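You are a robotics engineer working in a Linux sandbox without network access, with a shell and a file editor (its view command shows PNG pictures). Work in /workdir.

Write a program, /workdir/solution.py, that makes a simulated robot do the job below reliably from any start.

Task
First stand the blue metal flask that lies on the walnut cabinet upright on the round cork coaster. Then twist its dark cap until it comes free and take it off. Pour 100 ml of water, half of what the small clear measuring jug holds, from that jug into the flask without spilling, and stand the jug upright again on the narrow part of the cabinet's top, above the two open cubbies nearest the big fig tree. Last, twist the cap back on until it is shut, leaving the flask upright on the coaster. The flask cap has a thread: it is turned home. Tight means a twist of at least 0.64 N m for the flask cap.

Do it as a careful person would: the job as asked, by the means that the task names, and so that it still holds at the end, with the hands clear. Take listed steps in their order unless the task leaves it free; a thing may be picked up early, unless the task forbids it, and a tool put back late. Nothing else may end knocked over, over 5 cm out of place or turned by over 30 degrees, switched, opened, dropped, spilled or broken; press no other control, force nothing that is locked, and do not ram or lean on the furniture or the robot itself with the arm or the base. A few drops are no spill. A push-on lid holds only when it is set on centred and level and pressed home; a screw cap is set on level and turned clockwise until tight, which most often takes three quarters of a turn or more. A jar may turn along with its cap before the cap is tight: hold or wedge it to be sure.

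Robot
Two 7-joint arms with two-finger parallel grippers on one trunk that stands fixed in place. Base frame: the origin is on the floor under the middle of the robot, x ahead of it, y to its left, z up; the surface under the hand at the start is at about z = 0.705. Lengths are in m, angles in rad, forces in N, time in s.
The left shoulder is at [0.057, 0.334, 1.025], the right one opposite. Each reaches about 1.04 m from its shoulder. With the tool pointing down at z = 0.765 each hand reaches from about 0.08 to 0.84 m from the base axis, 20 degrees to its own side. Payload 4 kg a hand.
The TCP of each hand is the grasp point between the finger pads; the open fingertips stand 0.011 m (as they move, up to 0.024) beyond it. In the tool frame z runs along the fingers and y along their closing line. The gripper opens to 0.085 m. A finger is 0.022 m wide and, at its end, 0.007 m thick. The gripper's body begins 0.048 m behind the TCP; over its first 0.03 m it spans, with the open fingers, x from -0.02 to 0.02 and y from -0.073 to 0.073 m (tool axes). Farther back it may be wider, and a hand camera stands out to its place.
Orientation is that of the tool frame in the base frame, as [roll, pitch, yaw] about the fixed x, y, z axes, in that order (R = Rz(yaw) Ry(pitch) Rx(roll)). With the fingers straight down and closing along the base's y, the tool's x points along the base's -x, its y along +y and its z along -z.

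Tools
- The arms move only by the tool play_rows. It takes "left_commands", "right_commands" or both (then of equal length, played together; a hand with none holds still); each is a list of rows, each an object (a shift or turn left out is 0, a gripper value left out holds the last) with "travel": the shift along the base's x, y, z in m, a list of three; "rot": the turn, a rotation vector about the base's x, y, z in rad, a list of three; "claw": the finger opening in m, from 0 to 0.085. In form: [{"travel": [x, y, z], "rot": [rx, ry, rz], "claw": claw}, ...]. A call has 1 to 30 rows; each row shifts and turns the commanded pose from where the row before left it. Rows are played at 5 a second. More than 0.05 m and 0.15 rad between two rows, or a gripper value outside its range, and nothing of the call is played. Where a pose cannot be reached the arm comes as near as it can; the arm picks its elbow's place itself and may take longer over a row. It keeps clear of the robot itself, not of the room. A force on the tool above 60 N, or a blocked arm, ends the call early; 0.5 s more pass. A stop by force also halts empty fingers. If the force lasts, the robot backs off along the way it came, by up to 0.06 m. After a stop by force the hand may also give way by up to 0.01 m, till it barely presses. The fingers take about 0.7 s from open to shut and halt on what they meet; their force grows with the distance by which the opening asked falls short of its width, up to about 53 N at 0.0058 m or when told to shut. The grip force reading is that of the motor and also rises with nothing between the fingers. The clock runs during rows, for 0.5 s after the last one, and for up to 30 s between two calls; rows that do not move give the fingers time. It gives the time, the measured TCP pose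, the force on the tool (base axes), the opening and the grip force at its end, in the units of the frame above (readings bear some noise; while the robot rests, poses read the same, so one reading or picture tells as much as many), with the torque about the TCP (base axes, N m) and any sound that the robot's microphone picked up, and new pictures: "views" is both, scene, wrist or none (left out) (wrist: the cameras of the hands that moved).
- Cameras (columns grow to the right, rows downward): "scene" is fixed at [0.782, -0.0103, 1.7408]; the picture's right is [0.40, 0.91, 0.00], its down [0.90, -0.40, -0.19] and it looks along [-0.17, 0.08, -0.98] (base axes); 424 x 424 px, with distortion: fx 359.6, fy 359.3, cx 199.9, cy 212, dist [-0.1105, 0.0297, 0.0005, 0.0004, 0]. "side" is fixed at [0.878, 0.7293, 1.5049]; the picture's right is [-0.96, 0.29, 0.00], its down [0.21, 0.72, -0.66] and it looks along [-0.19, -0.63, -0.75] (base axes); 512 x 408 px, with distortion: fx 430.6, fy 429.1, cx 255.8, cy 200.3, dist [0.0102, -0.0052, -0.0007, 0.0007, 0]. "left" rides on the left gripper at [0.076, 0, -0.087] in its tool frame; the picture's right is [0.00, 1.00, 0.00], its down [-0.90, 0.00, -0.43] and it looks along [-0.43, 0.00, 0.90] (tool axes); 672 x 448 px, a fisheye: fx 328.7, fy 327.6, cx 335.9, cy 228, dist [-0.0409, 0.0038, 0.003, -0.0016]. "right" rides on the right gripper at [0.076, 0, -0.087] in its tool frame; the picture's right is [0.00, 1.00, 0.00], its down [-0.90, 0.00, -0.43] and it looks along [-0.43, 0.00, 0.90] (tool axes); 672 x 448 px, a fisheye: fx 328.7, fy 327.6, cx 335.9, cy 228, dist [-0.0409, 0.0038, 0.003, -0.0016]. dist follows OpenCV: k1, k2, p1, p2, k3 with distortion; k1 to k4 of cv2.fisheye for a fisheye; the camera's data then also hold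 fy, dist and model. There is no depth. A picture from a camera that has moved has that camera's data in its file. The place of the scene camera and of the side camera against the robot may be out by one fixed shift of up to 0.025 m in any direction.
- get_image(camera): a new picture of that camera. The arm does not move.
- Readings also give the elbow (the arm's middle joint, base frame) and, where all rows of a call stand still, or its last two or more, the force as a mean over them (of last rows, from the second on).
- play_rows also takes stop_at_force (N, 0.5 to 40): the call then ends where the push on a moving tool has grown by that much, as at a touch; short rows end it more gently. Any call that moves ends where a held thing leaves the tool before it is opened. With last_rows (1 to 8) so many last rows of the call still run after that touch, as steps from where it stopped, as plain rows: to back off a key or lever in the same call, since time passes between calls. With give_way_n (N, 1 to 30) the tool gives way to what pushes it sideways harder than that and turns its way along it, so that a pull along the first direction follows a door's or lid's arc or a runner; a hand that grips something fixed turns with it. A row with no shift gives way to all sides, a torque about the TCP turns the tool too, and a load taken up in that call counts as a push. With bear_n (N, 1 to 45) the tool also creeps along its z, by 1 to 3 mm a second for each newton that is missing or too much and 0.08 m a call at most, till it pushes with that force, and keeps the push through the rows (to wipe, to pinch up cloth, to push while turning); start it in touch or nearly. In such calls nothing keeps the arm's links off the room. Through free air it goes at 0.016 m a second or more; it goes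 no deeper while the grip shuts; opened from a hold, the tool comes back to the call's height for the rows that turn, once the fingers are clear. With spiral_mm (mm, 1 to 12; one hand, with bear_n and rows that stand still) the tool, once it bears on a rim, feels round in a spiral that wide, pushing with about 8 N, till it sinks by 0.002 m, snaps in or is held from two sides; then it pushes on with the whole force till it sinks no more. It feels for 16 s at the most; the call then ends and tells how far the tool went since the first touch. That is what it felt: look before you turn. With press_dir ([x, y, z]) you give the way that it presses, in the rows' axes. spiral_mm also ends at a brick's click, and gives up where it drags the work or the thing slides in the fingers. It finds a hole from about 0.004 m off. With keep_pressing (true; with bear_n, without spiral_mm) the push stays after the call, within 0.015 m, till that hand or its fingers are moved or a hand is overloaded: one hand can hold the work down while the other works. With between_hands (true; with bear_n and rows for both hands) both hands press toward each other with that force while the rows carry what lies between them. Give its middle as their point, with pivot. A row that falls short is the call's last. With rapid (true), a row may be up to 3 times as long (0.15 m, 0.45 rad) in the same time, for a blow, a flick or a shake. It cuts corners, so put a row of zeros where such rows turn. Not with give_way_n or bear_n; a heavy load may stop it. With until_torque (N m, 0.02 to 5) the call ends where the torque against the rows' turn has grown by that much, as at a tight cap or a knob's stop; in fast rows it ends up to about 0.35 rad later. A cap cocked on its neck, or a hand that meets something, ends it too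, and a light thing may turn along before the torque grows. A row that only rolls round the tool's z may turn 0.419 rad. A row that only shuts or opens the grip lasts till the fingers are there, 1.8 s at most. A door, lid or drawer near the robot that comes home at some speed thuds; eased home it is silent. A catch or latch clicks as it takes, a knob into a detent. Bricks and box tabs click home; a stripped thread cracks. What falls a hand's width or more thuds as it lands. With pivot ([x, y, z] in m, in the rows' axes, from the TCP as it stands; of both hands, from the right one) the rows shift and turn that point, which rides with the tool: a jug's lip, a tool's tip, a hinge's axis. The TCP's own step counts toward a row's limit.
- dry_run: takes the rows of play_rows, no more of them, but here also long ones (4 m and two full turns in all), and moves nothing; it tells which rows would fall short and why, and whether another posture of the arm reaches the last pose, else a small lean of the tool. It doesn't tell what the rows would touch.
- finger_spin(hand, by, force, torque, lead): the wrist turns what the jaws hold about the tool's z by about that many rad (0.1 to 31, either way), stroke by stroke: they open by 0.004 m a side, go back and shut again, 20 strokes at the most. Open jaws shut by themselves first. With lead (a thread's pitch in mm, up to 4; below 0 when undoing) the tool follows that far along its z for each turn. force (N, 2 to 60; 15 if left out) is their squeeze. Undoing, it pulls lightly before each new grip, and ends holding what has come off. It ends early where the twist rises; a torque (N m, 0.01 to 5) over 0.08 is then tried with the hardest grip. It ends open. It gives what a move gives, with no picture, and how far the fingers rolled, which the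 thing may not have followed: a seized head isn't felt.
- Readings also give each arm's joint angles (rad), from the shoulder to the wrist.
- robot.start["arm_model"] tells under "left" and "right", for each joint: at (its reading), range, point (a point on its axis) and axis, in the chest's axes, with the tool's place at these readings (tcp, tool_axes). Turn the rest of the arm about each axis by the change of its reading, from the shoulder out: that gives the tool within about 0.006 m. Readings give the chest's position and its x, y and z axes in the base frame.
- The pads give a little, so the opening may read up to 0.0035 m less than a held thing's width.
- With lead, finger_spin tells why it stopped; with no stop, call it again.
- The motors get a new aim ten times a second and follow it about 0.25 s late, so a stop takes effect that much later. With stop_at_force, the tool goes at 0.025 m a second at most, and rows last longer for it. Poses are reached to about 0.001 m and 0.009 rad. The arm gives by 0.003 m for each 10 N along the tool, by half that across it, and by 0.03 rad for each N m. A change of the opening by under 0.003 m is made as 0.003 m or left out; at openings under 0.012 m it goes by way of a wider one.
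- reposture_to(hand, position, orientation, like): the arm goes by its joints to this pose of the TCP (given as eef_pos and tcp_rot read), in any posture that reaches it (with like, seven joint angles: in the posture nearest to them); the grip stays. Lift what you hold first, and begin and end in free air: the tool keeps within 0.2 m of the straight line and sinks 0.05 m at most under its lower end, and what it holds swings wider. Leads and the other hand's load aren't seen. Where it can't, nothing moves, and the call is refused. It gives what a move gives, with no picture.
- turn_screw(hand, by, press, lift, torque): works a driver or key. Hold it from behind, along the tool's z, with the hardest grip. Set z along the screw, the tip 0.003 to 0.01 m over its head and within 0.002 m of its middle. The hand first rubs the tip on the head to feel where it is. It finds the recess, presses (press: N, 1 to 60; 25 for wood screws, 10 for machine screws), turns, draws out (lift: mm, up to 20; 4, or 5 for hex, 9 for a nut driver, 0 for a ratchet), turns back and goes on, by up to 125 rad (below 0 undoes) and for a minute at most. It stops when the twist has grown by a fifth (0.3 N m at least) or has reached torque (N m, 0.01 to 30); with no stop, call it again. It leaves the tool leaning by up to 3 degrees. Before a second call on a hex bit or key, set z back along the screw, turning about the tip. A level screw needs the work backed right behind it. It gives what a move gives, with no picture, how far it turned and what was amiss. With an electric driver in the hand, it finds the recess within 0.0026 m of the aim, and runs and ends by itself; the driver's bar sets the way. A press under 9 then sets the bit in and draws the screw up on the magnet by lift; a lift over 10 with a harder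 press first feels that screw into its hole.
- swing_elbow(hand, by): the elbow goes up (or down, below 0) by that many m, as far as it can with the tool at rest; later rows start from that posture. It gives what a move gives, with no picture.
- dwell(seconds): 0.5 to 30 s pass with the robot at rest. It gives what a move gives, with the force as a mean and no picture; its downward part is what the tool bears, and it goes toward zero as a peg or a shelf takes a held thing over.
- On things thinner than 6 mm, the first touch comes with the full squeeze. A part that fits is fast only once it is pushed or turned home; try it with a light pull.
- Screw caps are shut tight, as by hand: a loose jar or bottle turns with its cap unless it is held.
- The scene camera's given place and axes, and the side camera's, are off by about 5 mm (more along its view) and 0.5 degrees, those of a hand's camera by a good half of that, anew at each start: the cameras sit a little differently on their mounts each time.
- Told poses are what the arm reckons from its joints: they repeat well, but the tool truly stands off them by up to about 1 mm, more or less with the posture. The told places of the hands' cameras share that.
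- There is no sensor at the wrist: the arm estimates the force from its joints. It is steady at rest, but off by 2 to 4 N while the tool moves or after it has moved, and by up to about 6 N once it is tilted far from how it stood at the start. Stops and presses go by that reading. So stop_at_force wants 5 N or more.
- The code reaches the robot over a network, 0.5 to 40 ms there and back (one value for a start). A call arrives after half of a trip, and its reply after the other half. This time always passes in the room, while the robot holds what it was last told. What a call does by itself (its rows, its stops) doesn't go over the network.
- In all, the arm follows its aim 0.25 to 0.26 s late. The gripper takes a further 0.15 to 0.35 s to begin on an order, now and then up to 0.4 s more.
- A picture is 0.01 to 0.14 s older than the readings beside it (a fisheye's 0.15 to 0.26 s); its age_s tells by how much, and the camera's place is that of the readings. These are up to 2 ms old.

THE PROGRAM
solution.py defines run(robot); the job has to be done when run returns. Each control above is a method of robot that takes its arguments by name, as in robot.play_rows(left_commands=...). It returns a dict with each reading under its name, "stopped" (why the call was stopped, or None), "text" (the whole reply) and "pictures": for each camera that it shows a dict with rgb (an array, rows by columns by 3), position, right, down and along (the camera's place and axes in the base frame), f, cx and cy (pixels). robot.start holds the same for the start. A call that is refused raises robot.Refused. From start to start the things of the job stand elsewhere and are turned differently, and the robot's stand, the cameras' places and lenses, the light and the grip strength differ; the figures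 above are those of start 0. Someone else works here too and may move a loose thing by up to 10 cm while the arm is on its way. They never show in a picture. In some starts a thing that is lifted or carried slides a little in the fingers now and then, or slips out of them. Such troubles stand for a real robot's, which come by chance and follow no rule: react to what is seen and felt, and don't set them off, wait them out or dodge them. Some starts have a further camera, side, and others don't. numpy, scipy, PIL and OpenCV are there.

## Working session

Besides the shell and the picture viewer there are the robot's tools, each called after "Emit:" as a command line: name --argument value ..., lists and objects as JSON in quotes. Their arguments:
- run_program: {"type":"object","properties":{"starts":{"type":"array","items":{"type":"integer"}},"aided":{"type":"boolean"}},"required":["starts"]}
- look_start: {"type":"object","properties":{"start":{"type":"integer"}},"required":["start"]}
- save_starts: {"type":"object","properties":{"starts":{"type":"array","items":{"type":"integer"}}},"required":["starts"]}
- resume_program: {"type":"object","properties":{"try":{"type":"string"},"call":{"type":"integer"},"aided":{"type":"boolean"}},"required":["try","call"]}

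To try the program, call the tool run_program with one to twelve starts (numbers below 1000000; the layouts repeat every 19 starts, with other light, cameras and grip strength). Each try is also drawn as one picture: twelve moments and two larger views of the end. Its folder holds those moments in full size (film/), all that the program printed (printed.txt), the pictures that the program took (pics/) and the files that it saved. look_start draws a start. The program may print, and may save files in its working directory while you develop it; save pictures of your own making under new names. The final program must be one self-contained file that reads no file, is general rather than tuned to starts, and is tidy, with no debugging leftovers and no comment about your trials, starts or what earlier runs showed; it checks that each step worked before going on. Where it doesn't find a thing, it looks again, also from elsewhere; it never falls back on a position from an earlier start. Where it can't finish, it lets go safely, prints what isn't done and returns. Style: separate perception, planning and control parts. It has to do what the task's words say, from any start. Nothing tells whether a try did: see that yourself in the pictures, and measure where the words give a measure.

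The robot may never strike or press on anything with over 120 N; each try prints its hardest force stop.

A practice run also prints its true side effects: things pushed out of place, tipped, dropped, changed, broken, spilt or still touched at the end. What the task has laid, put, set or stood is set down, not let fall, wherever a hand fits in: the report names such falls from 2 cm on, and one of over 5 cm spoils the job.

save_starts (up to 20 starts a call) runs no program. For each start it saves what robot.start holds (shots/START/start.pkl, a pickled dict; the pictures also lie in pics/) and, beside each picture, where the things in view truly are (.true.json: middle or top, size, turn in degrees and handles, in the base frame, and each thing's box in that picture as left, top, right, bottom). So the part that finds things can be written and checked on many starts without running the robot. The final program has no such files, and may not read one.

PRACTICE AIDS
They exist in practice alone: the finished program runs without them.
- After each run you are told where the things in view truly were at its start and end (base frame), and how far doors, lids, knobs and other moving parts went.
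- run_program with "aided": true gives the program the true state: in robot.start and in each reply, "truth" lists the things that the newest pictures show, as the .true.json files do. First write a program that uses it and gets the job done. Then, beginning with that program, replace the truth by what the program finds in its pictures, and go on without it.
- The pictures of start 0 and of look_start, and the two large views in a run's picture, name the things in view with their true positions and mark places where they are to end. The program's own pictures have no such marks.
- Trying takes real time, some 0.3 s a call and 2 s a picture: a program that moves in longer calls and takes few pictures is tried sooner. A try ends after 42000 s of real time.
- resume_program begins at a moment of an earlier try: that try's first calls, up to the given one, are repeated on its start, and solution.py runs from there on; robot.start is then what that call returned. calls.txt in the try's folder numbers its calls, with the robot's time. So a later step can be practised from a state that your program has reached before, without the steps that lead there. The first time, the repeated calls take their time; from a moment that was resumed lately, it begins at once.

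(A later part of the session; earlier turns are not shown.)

```bash
cd /workdir && cat src/00_head.py src/10_geometry.py; cat dev/aided.py dev/shove.py
```

```text
"""Stand the flask on the coaster, open it, pour 100 ml from the jug into it, put the jug away, shut the flask.

Parts: measures and geometry, perception, planning, control, and the job itself.
"""
import contextlib
import copy
import itertools

import cv2
import numpy as np
from scipy import ndimage
from scipy.spatial.transform import Rotation

# ----------------------------------------------------------------------------------------------
# Measures of the things (m) and geometry
# ----------------------------------------------------------------------------------------------

HANDS = ("left", "right")
UP = np.array([0.0, 0.0, 1.0])
TOP_Z = 0.705
FULL_OPEN = 0.085

COASTER_R, COASTER_H = 0.050, 0.006
FLASK_R, FLASK_H = 0.033, 0.2215
SHOULDER_H, MOUTH_H, NECK_R, BORE_R = 0.1795, 0.2022, 0.0272, 0.0233
CAP_H = 0.041

# Jug frame: origin in the middle of its foot, x toward the spout, z up.
JUG_H, JUG_FLOOR, JUG_FOOT_R, JUG_RIM_R = 0.145, 0.0038, 0.0497, 0.0583
JUG_FLARE = (JUG_RIM_R - JUG_FOOT_R) / JUG_H
JUG_LIP = np.array([0.072, 0.0, JUG_H])
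SPILL_X, HANDLE_X, HANDLE_SLANT = 0.061, -0.095, 0.036

rad = np.radians
POUR_READY, POUR_STEEPEST = rad(55), rad(82)

# The hand's camera in the tool frame.
CAMERA_AT, CAMERA_DIP = np.array([0.0763, 0.0, -0.0866]), rad(25.5)
CAMERA_ALONG = np.array([-np.sin(CAMERA_DIP), 0.0, np.cos(CAMERA_DIP)])
CAMERA_MOUNT = np.vstack([np.column_stack([(0, 1, 0), np.cross(CAMERA_ALONG, (0, 1, 0)), CAMERA_ALONG, CAMERA_AT]),
                          (0, 0, 0, 1)])


def other(hand):
    return HANDS[1 - HANDS.index(hand)]


def unit(v):
    return np.asarray(v, float) / np.linalg.norm(v, axis=-1, keepdims=True)


def level(yaw):
    """Horizontal unit vector with this bearing."""
    return np.array([np.cos(yaw), np.sin(yaw), 0.0])


def bearing(v):
    return float(np.arctan2(v[1], v[0]))


def wrap(angle):
    return (angle + np.pi) % (2 * np.pi) - np.pi


def turn(x=0.0, y=0.0, z=0.0):
    return Rotation.from_rotvec([x, y, z]).as_matrix()


def pose(p=(0.0, 0.0, 0.0), R=np.eye(3)):
    T = np.eye(4)
    T[:3, :3], T[:3, 3] = R, p
    return T


def inverse(T):
    return pose(-T[:3, :3].T @ T[:3, 3], T[:3, :3].T)


def apply(T, points):
    """Points (n, 3) or one point under one pose or a stack of poses."""
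    points = np.asarray(points, float)
    moved = points @ np.swapaxes(T[..., :3, :3], -1, -2)
    return moved + (T[..., :3, 3] if points.ndim == 1 else T[..., None, :3, 3])


def shifted(T, shift):
    return pose(T[:3, 3] + shift, T[:3, :3])


def backed(T, distance):
    """A tool pose drawn back along its fingers."""
    return shifted(T, -distance * T[:3, 2])


def facing(yaw, pitch, roll=0.0):
    """Tool axes with the fingers at this bearing and dip; without roll the camera is on top."""
    return turn(z=yaw) @ turn(y=pitch) @ np.array([[0.0, 0, 1], [0, -1, 0], [1, 0, 0]]) @ turn(z=roll)


def rotation_between(A, B):
    return Rotation.from_matrix(B[:3, :3] @ A[:3, :3].T).as_rotvec()


def gap(A, B):
    """Distance and angle between two poses."""
    return np.linalg.norm(B[:3, 3] - A[:3, 3]), np.linalg.norm(rotation_between(A, B))


def differs(A, B, distance, angle):
    return max(np.divide(gap(A, B), (distance, angle))) > 1


def between(A, B, parts):
    parts = np.asarray(parts, float)[:, None]
    out = np.tile(np.eye(4), (len(parts), 1, 1))
    out[:, :3, :3] = Rotation.from_rotvec(parts * rotation_between(A, B)).as_matrix() @ A[:3, :3]
    out[:, :3, 3] = A[:3, 3] + parts * (B[:3, 3] - A[:3, 3])
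    return out


def densify(keys, step, swing):
    """Poses through the keys, the first included, no further apart than step and swing."""
    out = [keys[0][None]]
    for A, B in zip(keys, keys[1:]):
        distance, angle = gap(A, B)
        n = max(1, int(np.ceil(max(distance / step, angle / swing))))
        out.append(between(A, B, np.arange(1, n + 1) / n))
    return np.concatenate(out)


def sweep(A, B, long_way=False):
    """Keys from A to B on which the fingers swing the short way while the tool rolls about them."""
    axis = np.cross(A[:3, 2], B[:3, 2])
    swing = axis / max(np.linalg.norm(axis), 1e-9) * np.arctan2(np.linalg.norm(axis), A[:3, 2] @ B[:3, 2])
    roll = bearing((turn(*swing) @ A[:3, :3]).T @ B[:3, 0])
    roll -= long_way * np.copysign(2 * np.pi, roll)
    return [pose(A[:3, 3] + f * (B[:3, 3] - A[:3, 3]), turn(*f * swing) @ A[:3, :3] @ turn(z=f * roll))
            for f in np.linspace(0, 1, 7)]


def standing(foot, yaw=0.0):
    return pose(foot, turn(z=yaw))


def at_height(T, z):
    return shifted(T, (z - T[2, 3]) * UP)


def lean(T):
    return float(np.arccos(np.clip(T[2, 2], -1, 1)))


def lies(T):
    return lean(T) > rad(45)


def ring(radius, z, angles):
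    angles = np.asarray(angles, float)
    return np.stack([radius * np.cos(angles), radius * np.sin(angles), z + 0 * angles], -1)


def around(n):
    return np.arange(n) * 2 * np.pi / n


def fractions(n):
    return (np.arange(n) + 0.5) / n


def span(a, b):
    """Distance between two points as seen from above."""
    return np.linalg.norm((a - b)[..., :2], axis=-1)


def jug_radius(z):
    return JUG_FOOT_R + JUG_FLARE * z


def inner_radius(z):
    return jug_radius(z) - 0.0019


def volume_to(height):
    """Water (ml) in the upright jug when it stands this high."""
    low, high = inner_radius(JUG_FLOOR), inner_radius(height)
    return 1e6 * np.pi * (height - JUG_FLOOR) * (low ** 2 + low * high + high ** 2) / 3


def volume_kept(tilt):
    """The most water (ml) that the jug keeps at this tilt: what lies below the level of its spout."""
    z = JUG_FLOOR + (JUG_H - JUG_FLOOR) * fractions(200)
    shore = np.clip((SPILL_X - (JUG_H - z) / np.tan(tilt)) / inner_radius(z), -1, 1)
    sections = inner_radius(z) ** 2 * (np.arccos(shore) - shore * np.sqrt(1 - shore ** 2))
    return 1e6 * sections.mean() * (JUG_H - JUG_FLOOR)


def height_of(volume):
    heights = np.linspace(JUG_FLOOR, JUG_H, 50)
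    return float(np.interp(volume, volume_to(heights), heights))


def tilt_keeping(volume):
    tilts = np.linspace(POUR_STEEPEST, POUR_READY, 50)
    return float(np.interp(volume, [volume_kept(tilt) for tilt in tilts], tilts))


class Cabinet:
    """The L-shaped top: origin in the middle of its narrow part, back toward the wall, left along the wall."""

    HALF_DEPTH, HALF_LENGTH, WING_DEPTH, WING_USED = 0.188, 0.331, 0.79, 0.52

    def __init__(self, frame):
        self.frame, self.origin, self.back, self.left = frame, frame[:3, 3], frame[:3, 0], frame[:3, 1]
        plant, cloth = self.point(-0.03, -0.88), self.point(0.01, -0.60)
        # Posts to keep off: the corner with the plant, the cloth before it, and the robot's own mast.
        self.clutter = np.array([(*plant[:2], 0.23, TOP_Z + 0.5), (*cloth[:2], 0.11, TOP_Z + 0.055),
                                 (-0.03, 0.0, 0.07, 2.0)])

    def point(self, back, left):
        return self.origin + np.multiply.outer(back, self.back) + np.multiply.outer(left, self.left)

    def margin(self, points, narrow_only=False):
        """How far points lie inside the outline of the top's part that is in use."""
        u, v = (points - self.origin) @ self.back, (points - self.origin) @ self.left
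        end = self.HALF_LENGTH + (0 if narrow_only else self.WING_USED)
        strip = np.minimum(self.HALF_DEPTH - np.abs(u), np.minimum(self.HALF_LENGTH - v, v + end))
        if narrow_only:
            return strip
        wing = np.min([self.HALF_DEPTH - u, u - self.HALF_DEPTH + self.WING_DEPTH, -self.HALF_LENGTH - v, v + end], 0)
        return np.maximum(strip, wing)

    def spots(self, margin, narrow_only=False, step=0.05):
        grid = self.point(*np.meshgrid(np.arange(-0.6, 0.2, step), np.arange(-0.85, 0.35, step))).reshape(-1, 3)
        return grid[self.margin(grid, narrow_only) >= margin]


class World:
    """Where the things are. A thing that is in a hand, or left out of a plan, is None."""

    def __init__(self, cabinet):
        self.cabinet = cabinet
        self.coaster = self.flask = self.cap = self.jug = None
        self.capped = True

    @property
    def seat(self):
        """The middle of the coaster's upper face."""
        return self.coaster[:3, 3]

    def but(self, **changes):
        changed = copy.copy(self)
        changed.__dict__.update(changes)
        return changed
# ---- development only: truth in place of perception, and a log of views ----
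import pickle, time as _time
DEV_LOG=[]
NAMES=dict(jug='measuring jug',cap='flask cap',flask='vacuum flask'); CENTRES=dict(jug=(-0.0145,0,0.0725),cap=(0,0,0.0205),flask=(0,0,0.1015))
class Spy:
    def __init__(s, robot):
        s.r=robot; s.start=robot.start; s.Refused=robot.Refused; s.truth={}; s.t=0; s.n=0; s.note(robot.start); s.prev={}; s.arms={}
    def note(s, rep):
        if isinstance(rep.get('truth'),list):
            for t in rep['truth']: s.truth[t['name']]=t
        s.t=rep.get('time_s',s.t)
    def __getattr__(s, name):
        f=getattr(s.r,name)
        def call(**kw):
            try: rep=f(**kw)
            except s.Refused as e: print('  REFUSED',name,e); raise
            s.note(rep); s.n+=1
            if 'spiral_mm' in kw or 'sound' in rep.get('text','').lower(): print('  TEXT',[l for l in rep.get('text','').splitlines() if not l.startswith(('left_','right_','chest','time_s'))])
            if name!='get_image' and kw.get('seconds')!=0.5:
                h=kw.get('hand') or ('left' if 'left_commands' in kw else 'right')
                rows=kw.get(h+'_commands',[])
                ch=''
                for k,t in s.truth.items():
                    if 'centre' in t:
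                        v=(tuple(t['centre']),t.get('yaw',0),t.get('tilt',0))
                        if s.prev.get(k)!=v: ch+=' %s%s y%.0f t%d'%(k.split()[-1],t['centre'],v[1],v[2])
                        s.prev[k]=v
                Tt=pose(rep[h+'_eef_pos'],Rotation.from_euler('xyz',rep[h+'_tcp_rot']).as_matrix()); a=s.arms.get(h)
                if a and a.grip and NAMES[a.grip.thing] in s.truth:
                    t=s.truth[dict(jug='measuring jug',cap='flask cap',flask='vacuum flask')[a.grip.thing]]
                    E=Tt@inverse(a.grip.tool); c=apply(E,dict(jug=(-0.0145,0,0.0725),cap=(0,0,0.0205),flask=(0,0,0.1015))[a.grip.thing])
                    ch=' HELD %s d%s dt%d'%(a.grip.thing,np.round(1000*(np.array(t['centre'])-c)@Tt[:3,:3]).astype(int).tolist(),t['tilt']-np.degrees(lean(E)))+(' dy%d'%np.degrees(wrap(rad(t['yaw'])-bearing(-E[:3,0]))) if a.grip.thing=='jug' else '')+' |'+ch
                if 'until_torque' in kw: ch=' oM%s'%rep[other(h)+'_moment']+ch
                if a and rows: ch=' lag%s'%np.round(1000*(Tt[:3,3]-a.aim[:3,3]-sum(np.array(r.get('travel',[0,0,0.])) for r in rows))).astype(int).tolist()+ch
                print('  #%d t%.1f %s %s n%d %s o%.4f F%s M%s%s%s q%s |%s'%(s.n,s.t,name[:4],h[0],len(rows),rep[h+'_eef_pos'],rep[h+'_opening'],rep[h+'_force'],rep[h+'_moment'],' STOP '+str(rep['stopped'])[:110] if rep['stopped'] else '',''.join(' SOUND '+str(rep[k]) for k in rep if 'sound' in k),np.round(rep[h+'_joint angles'],2).tolist(),ch))
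            return rep
        return call
def true_pose(T, thing, world=None):
    if thing!='cap' and NAMES.get(thing,thing) not in T: return None
    if thing=='coaster': return pose([*T['coaster']['centre'][:2],TOP_Z+COASTER_H])
    if thing=='jug':
        t=T['measuring jug']; y=rad(t['yaw']+180); return standing(np.array([*t['centre'][:2],t['foot_top_z'][0] if t['foot_top_z'][0]>0.708 else TOP_Z])+0.0145*level(y),y)
    if thing=='cap' and 'flask cap' not in T: return None
    if thing=='cap': return standing([*T['flask cap']['centre'][:2],TOP_Z])
    F=T['vacuum flask']; c=np.array(F['centre'])
    if F['tilt']>45:
        a=level(rad(F['yaw']+90)); return pose(c-0.1015*a,np.column_stack([-UP,np.cross(a,-UP),a]))
    z=c[2]-0.1015
    return standing([c[0],c[1],TOP_Z+COASTER_H if abs(z-0.711)<0.0025 else TOP_Z if abs(z-TOP_Z)<0.0025 else z])
class Eyes(Eyes):
    """the real eyes, with a log"""
    def __init__(s, robot, arms): s.fits=[]; super().__init__(robot,arms); robot.arms=arms; s.logged=-1; s.log('start',None,None)
    def log(s, tag, world, hand):
        k=len(DEV_LOG); DEV_LOG.append(tag)
        new={c:dict(p,rgb=cv2.imencode('.png',p['rgb'])[1]) for c,p in s.pictures.items() if c!='side'}
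        with open('look%03d.pkl'%k,'wb') as f:
            pickle.dump(dict(tag=tag,hand=hand,truth=dict(s.robot.truth),t=s.robot.t,pics={c:p for c,p in new.items() if hand in (None,c,'both')},water=s.water,scene=s.scene,mounts=s.mounts,
                world=world and dict(world.__dict__,cabinet=(world.cabinet.origin,world.cabinet.back)),start=None if k else {a:b for a,b in s.robot.start.items() if a!='pictures'},
                arms={h:dict(pose=a.pose,q=a.q,opening=a.opening,grip=a.grip and (a.grip.thing,a.grip.tool)) for h,a in s.arms.items()}),f)
        return k
    def fit(s,*a,**k):
        f=super().fit(*a,**k); s.fits.append(f); return f
    def locate(s, thing, world, camera, anywhere=False):
        s.fits=[]; t0=_time.time(); r=super().locate(thing,world,camera,anywhere); f=s.fits[-1] if r is not None else max(s.fits,key=lambda f:f.score*(f.count>=35),default=None); known=getattr(world,thing); out=''
        def d(A,B): return '%s a%.0f'%(np.round(1000*(apply(A,0.1*UP*lies(A))-apply(B,0.1*UP*lies(B)))).astype(int).tolist(),np.degrees(gap(A,B)[1]))
        if r is not None:
            out+=' d%.2f at %s'%(s.distance(camera,r),r[:3,3].round(3).tolist())
            if known is not None: out+=' moved '+d(r,known)
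            if s.robot.truth and true_pose(s.robot.truth,thing) is not None: out+=' ERR '+d(r,true_pose(s.robot.truth,thing))
        print('  look%d locate %s %s %s %s%s (%.1fs)'%(s.log('locate '+thing,world,camera),thing,camera,'NONE' if r is None else 'ok','%.2f n%d'%(f.score,f.count) if f else '-',out,_time.time()-t0))
        return r
    def track(s, thing, world, arm, cameras):
        s.fits=[]; t0=_time.time(); r=super().track(thing,world,arm,cameras); f=next((f for f in s.fits if f.pose is r),max(s.fits,key=lambda f:f.evidence)); out=' slide %s a%.1f'%(np.round(1000*(apply(f.pose,arm.grip.tool[:3,3])-arm.pose[:3,3])@arm.pose[:3,:3]).astype(int).tolist(),np.degrees(gap(f.pose,arm.held)[1]))
        t=s.robot.truth.get(NAMES[thing])
        if t: out+=' ERR %s dt%.1f'%(np.round(1000*(apply(f.pose,CENTRES[thing])-t['centre'])@arm.pose[:3,:3]).astype(int).tolist(),np.degrees(lean(f.pose))-t['tilt'])+(' dy%.0f'%np.degrees(wrap(bearing(-f.pose[:3,0])-rad(t['yaw']))) if thing=='jug' else '')
        print('  look%d track %s %s %s %.2f n%d lean %.1f%s (%.1fs)'%(s.log('track '+thing,world,'both' if len(cameras)>1 else arm.hand),thing,arm.hand,'NONE' if r is None else 'ok',f.score,f.count,np.degrees(lean(f.pose)),out,_time.time()-t0))
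        return r
    def refine(s, world):
        a,b=world.cabinet,s.scene; super().refine(world); print('  look%d refine cabinet'%s.log('refine',world,None),(1e3*(world.cabinet.origin-a.origin)).round(1),'scene',(1e3*(s.scene-b)[:3,3]).round(1))
    def gauge(s, world, camera):
        r=super().gauge(world,camera); print('  look%d gauge'%s.log('gauge',world,camera),camera,r,'level %.1f'%(1e3*s.water)); return r
    def capped(s, world, cameras):
        r=super().capped(world,cameras); print('  look%d capped'%s.log('capped',world,'both'),r); return r
class Job(Job):
    def next_step(s):
        t0=_time.time(); r=super().next_step(); print('STEP',r and r.__name__,'worker',s.worker and s.worker.hand,'t%.0f'%s.eyes.robot.t); return r
_run=run
def run(robot):
    t0=_time.time()
    import io,sys
    if type(robot).__name__=='Mock': return _run(Spy(robot))
    try:
        with open('log.txt','w',buffering=1) as f, contextlib.redirect_stdout(f): _run(Spy(robot))
    finally: print(' '.join(l.strip() for l in open('log.txt') if not l.startswith(('  ','STEP')))[:600],'real %.0f s'%(_time.time()-t0))
# ---- development only: dry job with faked troubles (wrong belief = moved thing; opened grip = slip) ----
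class Arm(Arm):
    slip=None
    def play(s, poses, **o):
        if s.slip and s.grip and len(poses) and np.max([P[2,3] for P in poses])>s.aim[2,3]+0.02 and not o:
            h,s.slip=s.slip,None; z=s.aim[2,3]; k=next((i for i,P in enumerate(poses) if P[2,3]>z+h),len(poses)-1)
            super().play(poses[:k+1]); print('FAKE slip',s.grip.thing,'at %.3f'%(s.aim[2,3]-z))
            s.claw(min(0.085,s.opening+0.02))
            if s.grip.thing=='jug' and s.grip.width<0.008 or s.grip.thing=='cap': s.claw(0.0)
            else:
                thing,s.grip=s.grip.thing,None; raise Trouble(f"the {thing} slipped out of the {s.hand} hand")
            return super().play(poses[k:k+2])
        return super().play(poses,**o)
class Job(Job):
    def __init__(s,robot):
        super().__init__(robot); seed=int(np.asarray(robot.start['pictures']['scene']['rgb'],np.int64).sum()%100000) if robot.start['pictures']['scene'] else 5
        s.rnd=np.random.default_rng(seed); s.seen=set()
    def gauge(s): return None
    def tip(s,azimuth):
        w=s.worker; keys=lambda *t:[pouring_pose(s.world.flask,azimuth,x)@w.grip.tool for x in t]
        s.track(w); w.move(keys(0,rad(20)),LEVEL); s.watch_flask(); s.pourings+=1; s.poured=100.0; w.go(keys(0),LEVEL)
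    def shove(s,thing):
        T=getattr(s.world,thing); mid=apply(T,0.11*UP*lies(T))
        for _ in range(200):
            d=s.rnd.uniform(0.04,0.10)*level(s.rnd.uniform(-np.pi,np.pi)); N=pose(mid+d,turn(z=s.rnd.uniform(-0.5,0.5)*(thing=='jug' or lies(T))))@pose(-mid)@T
            B=moved_balls(N,SHAPES.get(thing,balls([(0,0,0.02)],0.05))); room=Room(s.world.but(**{thing:None}) if thing!='coaster' else s.world)
            if s.world.cabinet.margin(B[:,:3]).min()>0.03 and room.clearance(B[:,:3],B[:,3],False)>0.03 and (thing=='coaster' or (span(B[:,:3],s.world.seat)-B[:,3]).min()>COASTER_R):
                print('FAKE shove',thing,d.round(3)); setattr(s.world,thing,settled(thing,N,s.world)); return
    def take(s,arm,thing,plan):
        key=(thing,s.world.capped,s.pourings,thing=='flask' and lies(s.world.flask)); first=key not in s.seen; s.seen.add(key); u=s.rnd.random()
        free=thing!='flask' or lies(s.world.flask)
        if first and u<0.45 and free: s.shove(thing)
        r=super().take(arm,thing,plan)
        if first and u>0.55 and free: arm.slip=s.rnd.uniform(0.015,0.04)
        return r
    def stand_flask(s):
        if 'coaster' not in s.seen and s.rnd.random()<0.5: s.shove('coaster'); s.glance=lambda:None
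        s.seen.add('coaster')
        try: super().stand_flask()
        finally: s.__dict__.pop('glance',None)
    def onto_coaster(s,arm): s.__dict__.pop('glance',None); super().onto_coaster(arm)
```

```bash
cd /workdir && sed -n 1,52p src/35_moves.py; cut -c1-260 runs/023_start42/log.txt | sed -n '135,175p'
```

```text
# ----------------------------------------------------------------------------------------------
# Planning: grips, and the routes for each part of the job
# ----------------------------------------------------------------------------------------------

class Grip:
    """How a hand takes a thing: the tool's pose in the thing's frame, the opening before, and the width held."""

    def __init__(self, thing, tool, opening, width, cost=0.0, from_above=False):
        self.thing, self.tool, self.opening, self.width = thing, tool, opening, width
        self.cost, self.from_above, self.weight, self.unslid = cost, from_above, WEIGHTS[thing], self

    @property
    def balls(self):
        return moved_balls(inverse(self.tool), SHAPES[self.thing])

    def before(self, T):
        return shifted(T, 0.07 * UP) if self.from_above else backed(T, 0.10)

    def slid_to(self, tool):
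        slid = copy.copy(self)
        slid.tool = tool
        return slid


def spread(step, limit):
    """Angles about zero, the smallest first."""
    return rad(sorted(range(-limit, limit + 1, step), key=abs))


def round_grips(thing, height, pitches):
    return [Grip(thing, pose(height * UP, facing(0, rad(pitch))), FULL_OPEN, 2 * FLASK_R, 0.1 * rank)
            for rank, pitch in enumerate(pitches)]


def handle_grip(yaw, pitch, height, opening, width, cost):
    on_handle = pose((HANDLE_X, 0, height), turn(y=-HANDLE_SLANT) @ facing(rad(yaw), rad(pitch)))
    return Grip("jug", backed(on_handle, 0.006), opening, width, cost)


def rim_grip(angle, side, pitch):
    on_wall = pose((jug_radius(0.128), 0, 0.134), turn(y=rad(5)) @ facing(side * np.pi / 2, rad(pitch)))
    return Grip("jug", pose(R=turn(z=rad(angle))) @ on_wall, 0.04, 0.007, 0.3 + (60 - pitch) / 50, from_above=True)


STAND_GRIPS = round_grips("flask", 0.14, (20, 30, 10, 40, 0))
HOLD_GRIPS = round_grips("flask", 0.06, (12, 20))
CAP_GRIPS = round_grips("cap", CAP_H - 0.016, (35, 45, 30, 60))
POUR_GRIPS = [handle_grip(yaw, pitch, 0.085, 0.032, 0.010, 0.1 * rank)
              for rank, pitch in enumerate((20, 10, 30)) for yaw in (-90, 90)]
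JUG_GRIPS = ([handle_grip(0, pitch, 0.10, 0.05, 0.021, 0.0) for pitch in (30, 15, 50)] + POUR_GRIPS
             + [rim_grip(sign * angle, side, pitch) for pitch in (60, 50, 75) for angle in range(50, 151, 20)
                for sign in (1, -1) for side in (1, -1)])
  #126 t272.4 play l n7 [0.7958, -0.1739, 0.9209] o0.0853 F[3.1, 2.2, -0.6] M[-0.57, 0.23, -0.62] q[0.13, 1.35, -1.22, 0.8, 0.9, 0.54, 0.32] | lag[-1, -1, 1] cap[0.797, -0.172, 0.916] y-124 t1
  #127 t274.2 play l n1 [0.7956, -0.1733, 0.9218] o0.0656 F[3.4, 3.6, 2.1] M[-0.37, 0.15, -0.59] q[0.13, 1.35, -1.21, 0.81, 0.91, 0.53, 0.31] | lag[-1, 0, 1] flask[0.794, -0.173, 0.813] y-105 t1 cap[0.796, -0.173, 0.916] y-125 t1
  #128 t276.5 play l n7 [0.7959, -0.1722, 0.9221] o0.0656 F[1.3, 4.9, -0.1] M[-0.16, 0.01, -0.38] q[0.87, 1.12, 0.33, 0.83, 0.56, 0.49, -1.08] | lag[-1, 1, 1] HELD cap d[0, 0, 0] dt0 | cap[0.796, -0.172, 0.917] y-75 t1
  #129 t278.0 play l n5 [0.7959, -0.173, 0.9233] o0.0656 F[4.4, 3.6, -7.8] M[-0.2, -0.21, -0.39] q[0.87, 1.12, 0.33, 0.83, 0.55, 0.49, -1.07] | lag[-1, 0, -6] HELD cap d[-1, 0, 1] dt0 | flask[0.794, -0.173, 0.814] y-105 t1 coaster[0.798, -0.176, 0.708] y-13 t0
  #130 t279.6 play l n5 [0.7959, -0.1732, 0.922] o0.0656 F[2.8, 3.6, -1.1] M[-0.02, 0.01, -0.22] q[0.87, 1.12, 0.34, 0.83, 0.55, 0.48, -1.08] | lag[-1, 0, 1] HELD cap d[0, 0, 0] dt0 | flask[0.794, -0.174, 0.813] y-105 t1 cap[0.796, -0.173, 0.917] y-75 t1
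  #131 t281.6 play l n1 [0.797, -0.1733, 0.9225] o0.0853 F[0.7, 1.4, -1.0] M[-0.25, -0.21, -0.06] q[0.88, 1.12, 0.34, 0.84, 0.56, 0.47, -1.09] | lag[0, 0, 2] flask[0.795, -0.173, 0.813] y-105 t1 coaster[0.798, -0.176, 0.708] y-12 t0 cap[0.797, -0.172, 0.917] y
  #132 t284.0 play l n7 [0.7968, -0.1728, 0.922] o0.0853 F[2.7, 2.3, -0.5] M[-0.51, 0.34, -0.48] q[0.13, 1.34, -1.19, 0.8, 0.86, 0.54, 0.34] | lag[0, 0, 1] coaster[0.798, -0.175, 0.708] y-12 t0 cap[0.796, -0.172, 0.917] y-75 t1
  #133 t285.8 play l n1 [0.7966, -0.1734, 0.9225] o0.0660 F[4.3, 2.6, 0.2] M[-0.49, 0.44, -0.65] q[0.13, 1.34, -1.19, 0.8, 0.86, 0.53, 0.34] | lag[0, 0, 2] flask[0.794, -0.173, 0.813] y-105 t1
  #134 t288.8 play l n7 [0.7968, -0.1733, 0.9228] o0.0660 F[0.6, 4.4, -1.1] M[-0.14, 0.04, -0.24] q[0.87, 1.12, 0.33, 0.82, 0.55, 0.5, -1.06] | lag[0, 0, 1] HELD cap d[-2, 0, 0] dt0 | coaster[0.798, -0.175, 0.708] y-13 t0 cap[0.796, -0.173, 0.917] y-25 t1
  #135 t290.4 play l n5 [0.7967, -0.1735, 0.9239] o0.0660 F[1.5, 3.2, -5.4] M[-0.3, -0.05, -0.23] q[0.87, 1.12, 0.33, 0.82, 0.55, 0.5, -1.06] | lag[0, -1, -6] HELD cap d[-1, 0, 0] dt0 | flask[0.794, -0.174, 0.814] y-105 t1 cap[0.796, -0.173, 0.919] y-25 t1
  #136 t291.9 play l n5 [0.797, -0.1737, 0.9225] o0.0660 F[2.8, 3.3, -3.9] M[-0.13, 0.15, -0.22] q[0.87, 1.12, 0.33, 0.82, 0.55, 0.49, -1.07] | lag[0, -1, 1] HELD cap d[-1, 0, 0] dt0 | flask[0.795, -0.174, 0.813] y-105 t1 cap[0.796, -0.173, 0.917] y-25 t1
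  #137 t293.2 play l n1 [0.7965, -0.1739, 0.9229] o0.0853 F[0.3, 1.8, 0.0] M[-0.34, -0.09, -0.21] q[0.88, 1.12, 0.34, 0.83, 0.55, 0.48, -1.09] | lag[0, -1, 1] flask[0.795, -0.173, 0.813] y-105 t1 cap[0.797, -0.172, 0.917] y-25 t1
  #138 t296.2 play l n7 [0.797, -0.1729, 0.922] o0.0853 F[4.2, 3.1, -0.3] M[-0.46, 0.26, -0.56] q[0.14, 1.34, -1.18, 0.79, 0.83, 0.54, 0.36] | lag[0, 0, 1] flask[0.794, -0.173, 0.813] y-105 t1 coaster[0.798, -0.175, 0.708] y-12 t0 cap[0.796, -0.172, 0.917] y-2
  #139 t298.2 play l n1 [0.7966, -0.1731, 0.9221] o0.0660 F[3.5, 2.4, -0.2] M[-0.38, 0.25, -0.44] q[0.14, 1.34, -1.18, 0.79, 0.83, 0.54, 0.36] | lag[0, 0, 1] flask[0.795, -0.173, 0.813] y-105 t1 coaster[0.798, -0.175, 0.708] y-13 t0
  #140 t300.4 play l n7 [0.7972, -0.1734, 0.9229] o0.0660 F[2.0, 1.9, 1.6] M[-0.31, 0.22, -0.27] q[0.88, 1.12, 0.36, 0.83, 0.51, 0.48, -1.06] | lag[1, 0, 1] HELD cap d[-1, 0, -1] dt0 | cap[0.796, -0.173, 0.918] y25 t1
  #141 t302.0 play l n5 [0.7967, -0.1732, 0.9312] o0.0660 F[2.7, 1.9, -1.5] M[-0.23, 0.06, -0.39] q[0.88, 1.11, 0.35, 0.82, 0.51, 0.49, -1.04] | lag[0, 0, 1] HELD cap d[0, 0, -1] dt0 | cap[0.796, -0.173, 0.927] y25 t1
  #142 t303.5 play l n5 [0.7964, -0.1731, 0.968] o0.0660 F[0.1, 1.1, -0.3] M[-0.16, 0.04, -0.15] q[0.86, 1.07, 0.31, 0.78, 0.5, 0.56, -0.98] | lag[0, 0, 1] HELD cap d[-1, 0, -1] dt0 | cap[0.795, -0.173, 0.963] y25 t1
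  #143 t305.7 play l n7 [0.7968, -0.173, 0.9671] o0.0660 F[3.4, 2.5, -1.8] M[-0.59, 0.21, -0.54] q[0.16, 1.26, -1.1, 0.76, 0.69, 0.58, 0.4] | lag[0, 0, 1] HELD cap d[-1, 0, -1] dt0 | cap[0.796, -0.172, 0.962] y-25 t1
  look47 track cap left ok 0.64 n48 lean 0.1 slide [-1, 0, 0] a0.0 ERR [1, 0, 0] dt-0.9 (3.8s)
  #146 t308.2 play l n2 [0.7965, -0.1736, 0.9674] o0.0660 F[3.4, 2.6, -1.5] M[-0.57, 0.23, -0.54] q[0.16, 1.26, -1.1, 0.76, 0.69, 0.57, 0.4] | lag[0, 0, 1] HELD cap d[-1, 0, 0] dt0 |
  #147 t310.9 play l n5 [0.7449, -0.0881, 0.967] o0.0000 F[4.1, 2.6, 0.6] M[-0.29, 0.33, -0.7] STOP stopped in row 5 (left hand): the held thing left the tool; the commanded pose is now the measured one q[-0.1, 1.11, -1.07, 1.22, 0.68, 0.37, 0.31] | lag[-1, 0,
Trouble: the cap slipped out of the left hand.
  #148 t312.4 play l n1 [0.7449, -0.0881, 0.9672] o0.0853 F[4.0, 2.5, 0.5] M[-0.29, 0.33, -0.69] q[-0.1, 1.11, -1.07, 1.22, 0.68, 0.37, 0.31] | lag[0, 0, 0] flask[0.795, -0.173, 0.813] y-105 t1
  #149 t315.0 play l n10 [0.7032, -0.0178, 1.0239] o0.0853 F[2.9, 2.2, -0.5] M[-0.41, 0.19, -0.51] q[-0.31, 0.98, -1.18, 1.41, 0.63, 0.4, 0.33] | lag[0, 0, 0]
  #150 t316.1 play r n1 [0.7968, -0.1721, 0.7713] o0.0853 F[0.4, 1.4, 1.3] M[-0.1, 0.29, -0.14] q[-0.46, 1.78, -1.15, 1.68, 0.24, -1.08, 1.24] | lag[0, 0, 0] flask[0.793, -0.173, 0.812] y-105 t0
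  #151 t318.7 play r n10 [0.701, -0.1925, 0.7912] o0.0853 F[0.7, 1.3, 2.0] M[-0.04, 0.42, -0.06] q[-0.56, 1.78, -1.1, 2.03, 0.27, -1.32, 1.3] | lag[0, 0, 0]
  #152 t321.2 play l n5 [0.7466, 0.1029, 0.9798] o0.0853 F[3.4, 1.3, -0.2] M[-0.4, 0.1, -0.74] q[-0.49, 1.52, -1.68, 1.01, 0.58, 0.99, 1.13] | lag[1, 0, 1]
  #153 t325.5 play r n13 [0.6427, -0.4133, 0.9789] o0.0853 F[-0.8, 0.1, 0.8] M[-0.03, 0.21, -0.2] q[-1.22, 1.22, -1.26, 1.49, -0.09, 0.79, 1.56] | lag[0, 0, 0]
  look48 locate flask left ok 0.65 n123 d0.50 at [0.792, -0.175, 0.711] moved [-4, -2, 0] a0 ERR [-1, -2, 0] a0 (2.6s)
  look49 locate jug left ok 0.51 n195 d0.70 at [0.663, -0.434, 0.705] moved [1, -3, 0] a0 ERR [1, -1, 0] a0 (1.8s)
  look50 locate coaster scene ok 0.69 n50 d1.13 at [0.797, -0.174, 0.711] moved [-1, 1, 0] a0 ERR [-1, 1, 0] a0 (2.4s)
  look51 capped False
  #158 t332.8 play r n19 [0.6116, -0.4229, 0.9786] o0.0853 F[1.9, -1.2, 1.6] M[0.51, 0.29, -0.06] q[-0.63, 0.89, -1.13, 1.13, 0.78, 1.54, 2.65] | lag[0, 0, -1]
  look52 locate jug right ok 0.58 n176 d0.38 at [0.66, -0.433, 0.705] moved [-1, -1, 0] a0 ERR [-1, 0, 0] a0 (2.3s)
  look53 locate coaster right ok 0.62 n50 d0.50 at [0.794, -0.177, 0.711] moved [-4, -1, 0] a0 ERR [-4, -2, 0] a0 (0.1s)
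  #161 t337.0 play r n8 [0.7158, -0.1912, 0.9738] o0.0853 F[-1.0, -0.3, 1.3] M[0.07, -0.07, -0.04] q[-0.13, 1.02, -1.12, 0.84, 0.94, 1.49, 2.74] | lag[0, -1, 0]
  look54 locate flask right ok 0.71 n121 d0.37 at [0.792, -0.173, 0.711] moved [-5, 0, 0] a0 ERR [-1, 0, 0] a0 (2.1s)
  look55 locate coaster right ok 0.72 n46 d0.38 at [0.795, -0.176, 0.711] moved [-3, 0, 0] a0 ERR [-3, -1, 0] a0 (0.1s)
  look56 locate cap left ok 0.65 n75 d0.44 at [0.792, -0.062, 0.705] ERR [0, -2, 0] a0 (1.6s)
  #165 t342.6 play l n9 [0.7203, -0.0234, 0.7869] o0.0853 F[2.4, 1.5, -1.1] M[-0.16, 0.05, -0.37] q[0.43, 1.02, -0.1, 1.67, -0.08, -0.51, 0.14] | lag[0, 0, 0]
  look57 locate cap left ok 0.68 n73 d0.22 at [0.792, -0.06, 0.705] moved [-1, 2, 0] a0 ERR [0, 0, 0] a0 (2.1s)
```

```bash
cd /workdir && cut -c1-230 runs/023_start42/log.txt | sed -n '322,345p;368,425p'
```

```text
  look120 locate cap scene ok 0.60 n75 d0.98 at [0.749, 0.293, 0.705] moved [1, -1, 0] a0 ERR [2, -2, 0] a0 (0.1s)
STEP share_out worker right t592
  look121 locate flask scene ok 0.71 n123 d1.13 at [0.793, -0.173, 0.711] moved [1, -1, 0] a0 ERR [0, 1, 0] a0 (0.1s)
  look122 locate jug scene ok 0.66 n176 d1.03 at [0.813, 0.069, 0.705] moved [0, 1, 0] a0 ERR [1, 1, 0] a0 (0.1s)
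  look123 locate cap scene ok 0.60 n75 d0.98 at [0.749, 0.293, 0.705] moved [1, -1, 0] a0 ERR [2, -2, 0] a0 (0.1s)
STEP shut_flask worker right t592
  look124 locate cap scene ok 0.60 n75 d0.98 at [0.749, 0.293, 0.705] moved [1, -1, 0] a0 ERR [2, -2, 0] a0 (0.1s)
  #308 t598.4 play l n10 [0.7434, 0.104, 0.9781] o0.0853 F[3.5, 3.7, 0.5] M[-0.41, 0.06, -0.69] q[-0.5, 1.47, -1.57, 1.02, 0.45, 0.96, 1.19] | lag[-1, -1, -1]
  #309 t606.4 repo r n0 [0.6755, -0.2225, 0.9114] o0.0853 F[-0.5, 1.7, 1.0] M[-0.1, 0.34, -0.38] q[-0.09, 0.89, -0.01, 2.19, 0.57, -1.31, -0.03] |
  #310 t607.9 play r n5 [0.7057, -0.2175, 0.7913] o0.0853 F[-1.2, 0.3, 3.1] M[-0.18, 0.44, -0.04] q[-0.08, 1.22, -0.01, 1.98, 0.54, -1.41, 0.04] | lag[1, 0, 0]
  look125 locate flask right ok 0.73 n76 d0.24 at [0.793, -0.173, 0.711] moved [1, 0, 0] a0 ERR [0, 1, 0] a0 (1.6s)
  #313 t612.2 play r n12 [0.793, -0.1731, 0.7702] o0.0853 F[-1.3, 0.1, 3.3] M[-0.18, 0.52, -0.08] q[0.0, 1.29, -0.05, 1.66, 0.47, -1.17, -0.04] | lag[0, 0, -1]
  #314 t614.1 play r n1 [0.7929, -0.1733, 0.7705] o0.0643 F[-1.1, 0.1, 3.4] M[-0.19, 0.46, -0.09] q[0.0, 1.29, -0.05, 1.66, 0.47, -1.17, -0.04] | lag[0, 0, 0] flask[0.793, -0.174, 0.813] y-105 t0
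  #315 t617.8 play l n9 [0.7098, 0.3668, 0.7879] o0.0853 F[0.7, 3.4, 0.9] M[-0.35, 0.09, -0.39] q[-0.95, 1.6, -1.37, 1.22, 0.6, 0.86, 1.28] | lag[0, -1, 1]
  look126 locate cap left ok 0.54 n73 d0.22 at [0.748, 0.295, 0.705] moved [1, 0, 0] a0 ERR [1, 0, 0] a0 (2.6s)
  #318 t621.9 play l n12 [0.7479, 0.294, 0.7297] o0.0853 F[3.4, 2.8, 0.0] M[-0.47, 0.11, -0.49] q[-0.78, 1.68, -1.32, 1.14, 0.62, 0.74, 1.28] | lag[0, -1, 0]
  #319 t623.9 play l n1 [0.7479, 0.2937, 0.7301] o0.0656 F[3.3, 1.5, 1.0] M[-0.25, 0.22, -0.51] q[-0.78, 1.67, -1.31, 1.15, 0.62, 0.72, 1.27] | lag[0, -1, 0] cap[0.747, 0.295, 0.726] y-7 t0
  #320 t625.7 play l n7 [0.7482, 0.2941, 0.8116] o0.0136 F[3.5, 3.9, -0.8] M[-0.64, 0.08, -0.86] STOP stopped in row 6 (left hand): the held thing left the tool; the commanded pose is now the measured one q[-0.8, 1.54, -1.36, 1.2,
Trouble: the cap slipped out of the left hand.
  #321 t627.2 play l n1 [0.7482, 0.294, 0.812] o0.0847 F[3.2, 4.0, -0.7] M[-0.63, 0.04, -0.82] q[-0.8, 1.54, -1.36, 1.2, 0.6, 0.77, 1.16] | lag[0, 0, 0]
  #322 t630.5 play l n10 [0.7108, 0.3674, 0.8683] o0.0847 F[3.5, 2.6, 0.1] M[-0.48, 0.17, -0.74] q[-0.95, 1.46, -1.41, 1.24, 0.54, 0.91, 1.19] | lag[0, 1, -1]
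  #323 t631.6 play r n1 [0.7929, -0.1733, 0.7704] o0.0853 F[-0.9, 0.6, 4.2] M[-0.25, 0.64, -0.13] q[0.0, 1.29, -0.05, 1.66, 0.47, -1.17, -0.04] | lag[0, 0, 0] flask[0.793, -0.174, 0.812] y-105 t0
  #324 t634.2 play r n10 [0.7052, -0.2178, 0.7912] o0.0853 F[-0.6, 0.1, 0.0] M[0.11, 0.21, -0.08] q[-0.09, 1.22, -0.02, 1.98, 0.54, -1.4, 0.05] | lag[-1, 0, 0]
  #325 t637.2 play l n8 [0.7438, 0.1062, 0.9782] o0.0847 F[2.7, 3.5, -0.9] M[-0.67, 0.04, -0.55] q[-0.51, 1.46, -1.55, 1.03, 0.42, 0.94, 1.21] | lag[-1, 1, -1]
  #339 t655.6 play l n10 [0.7437, 0.1068, 0.9783] o0.0847 F[4.5, 3.7, 0.2] M[-0.45, 0.39, -0.97] q[-0.51, 1.46, -1.54, 1.02, 0.4, 0.95, 1.23] | lag[0, 2, -1]
  #340 t657.2 play l n2 [0.7439, 0.1044, 0.9793] o0.0847 F[3.9, 3.7, -0.8] M[-0.62, 0.33, -0.74] q[-0.51, 1.45, -1.54, 1.03, 0.4, 0.94, 1.22] | lag[0, -1, 0]
  #341 t665.2 repo r n0 [0.6756, -0.2231, 0.9112] o0.0853 F[-0.3, -0.8, 2.6] M[-0.1, 0.53, 0.0] q[-0.09, 0.88, -0.0, 2.18, 0.58, -1.3, -0.04] |
  #342 t666.9 play r n5 [0.7054, -0.2172, 0.7917] o0.0853 F[-1.1, -0.1, 2.1] M[-0.08, 0.41, -0.09] q[-0.08, 1.22, -0.02, 1.98, 0.54, -1.4, 0.04] | lag[0, 0, 0]
  look144 locate flask right ok 0.72 n76 d0.24 at [0.793, -0.173, 0.711] moved [1, 0, 0] a0 ERR [0, 1, 0] a0 (1.6s)
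  #345 t671.1 play r n12 [0.7931, -0.1729, 0.7698] o0.0853 F[-1.9, -1.5, 1.1] M[-0.1, 0.19, -0.05] q[0.01, 1.29, -0.04, 1.66, 0.47, -1.17, -0.05] | lag[0, 0, -1]
  #346 t673.2 play r n1 [0.7934, -0.1732, 0.7703] o0.0643 F[-1.6, -2.1, 1.1] M[-0.04, 0.25, 0.08] q[0.01, 1.29, -0.04, 1.66, 0.47, -1.17, -0.05] | lag[0, 0, -1] flask[0.793, -0.174, 0.813] y-106 t0
  #347 t676.3 play l n9 [0.7074, 0.3693, 0.7872] o0.0847 F[3.2, 3.7, -0.9] M[-0.42, 0.03, -0.78] q[-0.96, 1.58, -1.35, 1.24, 0.58, 0.83, 1.28] | lag[0, -1, 0]
  look145 locate cap left ok 0.55 n73 d0.22 at [0.747, 0.296, 0.705] moved [2, -1, 0] a0 ERR [1, -1, 0] a0 (2.4s)
  #350 t680.5 play l n12 [0.7471, 0.295, 0.7298] o0.0847 F[2.1, 2.8, -0.8] M[-0.58, 0.15, -0.47] q[-0.78, 1.67, -1.3, 1.16, 0.6, 0.71, 1.28] | lag[1, -1, 0]
  #351 t682.6 play l n1 [0.7471, 0.2951, 0.7302] o0.0653 F[2.4, 3.0, -0.6] M[-0.56, 0.13, -0.53] q[-0.79, 1.67, -1.3, 1.16, 0.6, 0.71, 1.28] | lag[1, -1, 0] cap[0.746, 0.297, 0.726] y2 t0
  #352 t684.5 play l n7 [0.747, 0.2953, 0.8303] o0.0653 F[4.4, 3.6, -0.8] M[-0.53, 0.39, -0.82] q[-0.8, 1.49, -1.33, 1.22, 0.53, 0.76, 1.17] | lag[0, -1, 0] HELD cap d[-17, 0, 10] dt3 | cap[0.746, 0.297, 0.806] y0 t4
  #353 t687.7 play l n6 [0.7168, 0.2961, 0.95] o0.0653 F[3.1, 2.0, -0.7] M[-0.41, 0.28, -0.62] q[-0.87, 1.29, -1.4, 1.3, 0.47, 0.83, 1.04] | lag[0, -2, 0] HELD cap d[-18, 0, 10] dt3 | cap[0.716, 0.298, 0.925] y0 t4
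  #354 t689.4 repo l n0 [0.7438, 0.211, 0.9369] o0.0371 F[0.7, -3.1, -2.2] M[-0.19, 0.07, -0.03] STOP stopped (left hand): the held thing left the tool; the commanded pose is now the measured one q[-0.71, 1.32, -1.41, 1.31, 0.62, 
Trouble: the left arm was stopped (left hand): the held thing left the tool; the commanded pose is now the measured one.
  #355 t690.9 play l n5 [0.7451, 0.2176, 0.9791] o0.0000 F[2.6, 1.7, 0.1] M[-0.44, 0.17, -0.59] q[-0.72, 1.26, -1.44, 1.28, 0.58, 0.76, 0.82] | lag[1, 7, 2] HELD cap d[-177, -24, 183] dt179 | flask[0.794, -0.174, 0.813] y-106 t0 c
  #356 t692.6 play l n1 [0.7452, 0.2176, 0.9792] o0.0853 F[2.6, 1.9, -0.2] M[-0.48, 0.16, -0.61] q[-0.72, 1.26, -1.44, 1.28, 0.58, 0.76, 0.82] | lag[1, 7, 2]
  #357 t695.2 play l n10 [0.7065, 0.2902, 1.0362] o0.0853 F[3.5, 4.0, -0.1] M[-0.61, 0.12, -0.73] q[-0.89, 1.2, -1.54, 1.29, 0.52, 0.92, 0.86] | lag[1, 7, 2]
  #358 t696.3 play l n3 [0.7059, 0.2834, 1.034] o0.0853 F[3.6, 3.9, 0.3] M[-0.65, 0.34, -0.64] q[-0.88, 1.2, -1.54, 1.29, 0.53, 0.92, 0.86] | lag[1, 0, 0]
  #359 t697.5 play r n1 [0.7935, -0.1731, 0.7702] o0.0853 F[-1.0, -0.3, 0.8] M[-0.05, 0.29, -0.15] q[0.01, 1.29, -0.04, 1.66, 0.48, -1.17, -0.05] | lag[0, 1, 0] flask[0.794, -0.174, 0.812] y-106 t0
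  #360 t700.0 play r n10 [0.7062, -0.2182, 0.7915] o0.0853 F[-1.8, 0.9, 0.2] M[0.03, 0.08, -0.32] q[-0.09, 1.22, -0.02, 1.98, 0.55, -1.4, 0.04] | lag[0, 1, 0]
  #361 t702.6 play l n6 [0.7447, 0.1058, 0.9785] o0.0853 F[3.1, 3.8, 0.1] M[-0.5, 0.22, -0.79] q[-0.5, 1.49, -1.61, 1.02, 0.5, 0.97, 1.17] | lag[1, 1, 0]
  #362 t705.0 play r n8 [0.641, -0.4108, 0.9792] o0.0853 F[0.7, -1.1, 0.3] M[0.0, 0.18, -0.05] q[-0.41, 0.84, 0.4, 1.53, 1.72, -1.58, -0.78] | lag[-1, 1, 0]
  look146 locate flask left ok 0.64 n123 d0.50 at [0.794, -0.176, 0.711] moved [0, -2, 0] a0 ERR [0, -2, 0] a0 (1.7s)
  look147 locate jug left ok 0.63 n156 d0.39 at [0.812, 0.068, 0.705] moved [0, 0, 0] a0 ERR [0, 0, 0] a0 (0.1s)
  look148 locate coaster scene ok 0.71 n50 d1.13 at [0.797, -0.174, 0.711] moved [1, 0, 0] a0 ERR [-1, 1, 0] a0 (0.6s)
  look149 capped False
  #367 t710.1 play l n10 [0.7097, 0.1031, 0.9513] o0.0853 F[2.2, 2.0, 0.5] M[-0.29, 0.16, -0.26] q[0.34, 0.58, 0.01, 1.79, 0.1, -0.12, -0.1] | lag[0, 0, -2]
  look150 locate jug left ok 0.60 n176 d0.38 at [0.812, 0.068, 0.705] moved [0, 1, 0] a0 ERR [0, 0, 0] a0 (1.8s)
  look151 locate coaster left ok 0.66 n48 d0.46 at [0.798, -0.173, 0.711] moved [2, 1, 0] a0 ERR [0, 2, 0] a0 (0.1s)
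  #370 t713.7 play r n8 [0.6868, -0.1945, 0.9593] o0.0853 F[-0.8, -1.0, 0.6] M[0.1, -0.09, 0.05] q[0.56, 0.52, 0.5, 1.96, 0.85, -0.29, -0.97] | lag[-1, 1, 0]
  look152 locate flask right ok 0.69 n121 d0.38 at [0.793, -0.173, 0.711] moved [-1, 0, 0] a0 ERR [-1, 1, 0] a0 (1.5s)
  look153 locate coaster right ok 0.71 n43 d0.38 at [0.797, -0.174, 0.711] moved [-1, 0, 0] a0 ERR [-1, 1, 0] a0 (0.1s)
  look154 locate cap left NONE 0.38 n51 (1.1s)
  look155 locate cap right NONE 0.41 n75 (0.2s)
  look156 locate cap scene ok 0.49 n50 d1.12 at [0.796, -0.159, 0.705] ERR [8, -345, 0] a0 (1.2s)
  look157 locate flask scene ok 0.68 n105 d1.13 at [0.793, -0.174, 0.711] moved [1, -1, 0] a0 ERR [-1, 0, 0] a0 (0.1s)
  look158 locate jug scene ok 0.63 n176 d1.03 at [0.813, 0.069, 0.705] moved [1, 0, 0] a0 ERR [1, 1, 0] a0 (0.1s)
  look159 locate cap scene ok 0.48 n50 d1.12 at [0.796, -0.159, 0.705] moved [0, 0, 0] a0 ERR [8, -345, 0] a0 (0.2s)
STEP share_out worker right t715
  look160 locate flask scene ok 0.68 n105 d1.13 at [0.793, -0.174, 0.711] moved [1, -1, 0] a0 ERR [-1, 0, 0] a0 (0.1s)
  look161 locate jug scene ok 0.63 n176 d1.03 at [0.813, 0.069, 0.705] moved [1, 0, 0] a0 ERR [1, 1, 0] a0 (0.1s)
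  look162 locate cap scene ok 0.48 n50 d1.12 at [0.796, -0.159, 0.705] moved [0, 0, 0] a0 ERR [8, -345, 0] a0 (0.2s)
STEP shut_flask worker right t715
  look163 locate cap scene ok 0.48 n50 d1.12 at [0.796, -0.159, 0.705] moved [0, 0, 0] a0 ERR [8, -345, 0] a0 (0.2s)
  #375 t723.3 play l n10 [0.7445, 0.1045, 0.9788] o0.0853 F[3.6, 4.1, 0.5] M[-0.45, 0.16, -0.76] q[-0.5, 1.48, -1.6, 1.02, 0.48, 0.96, 1.18] | lag[0, -1, 0]
  #376 t731.2 repo r n0 [0.6758, -0.2227, 0.9111] o0.0853 F[-0.9, 0.8, 1.3] M[-0.05, 0.34, -0.25] q[-0.09, 0.89, -0.0, 2.18, 0.57, -1.3, -0.04] |
  #377 t732.9 play r n5 [0.7056, -0.2171, 0.7913] o0.0853 F[-1.9, 1.0, 2.3] M[-0.13, 0.27, -0.3] q[-0.08, 1.22, -0.02, 1.98, 0.54, -1.4, 0.04] | lag[0, 0, 0]
  look164 locate flask right ok 0.72 n73 d0.24 at [0.793, -0.173, 0.711] moved [1, 0, 0] a0 ERR [-1, 1, 0] a0 (1.6s)
  #380 t737.0 play r n12 [0.7935, -0.1736, 0.7704] o0.0853 F[-0.3, -0.3, 2.5] M[-0.18, 0.59, -0.11] q[0.01, 1.29, -0.04, 1.66, 0.47, -1.17, -0.05] | lag[0, 0, -1]
  #381 t738.9 play r n1 [0.7936, -0.1735, 0.7704] o0.0643 F[-0.4, -0.4, 2.7] M[-0.17, 0.61, -0.12] q[0.01, 1.29, -0.04, 1.66, 0.47, -1.17, -0.05] | lag[0, 0, -1] flask[0.794, -0.174, 0.813] y-106 t0
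Trouble: the left hand finds no way to the cap.
  #382 t740.7 play r n1 [0.7936, -0.1735, 0.7704] o0.0853 F[0.0, -0.3, 2.7] M[-0.19, 0.61, -0.1] q[0.01, 1.29, -0.04, 1.66, 0.47, -1.17, -0.05] | lag[0, 0, -1] flask[0.794, -0.174, 0.812] y-106 t0
  #383 t743.2 play r n10 [0.7066, -0.2184, 0.7921] o0.0853 F[0.9, -0.6, 0.9] M[0.04, 0.32, 0.05] q[-0.08, 1.22, -0.02, 1.98, 0.54, -1.4, 0.04] | lag[0, 0, 0]
  #384 t746.4 play r n8 [0.6432, -0.4108, 0.9786] o0.0853 F[-0.8, 1.8, 0.4] M[-0.09, 0.14, -0.39] q[-0.41, 0.84, 0.4, 1.52, 1.72, -1.58, -0.78] | lag[1, 1, 0]
Not done: shut the flask again.
```

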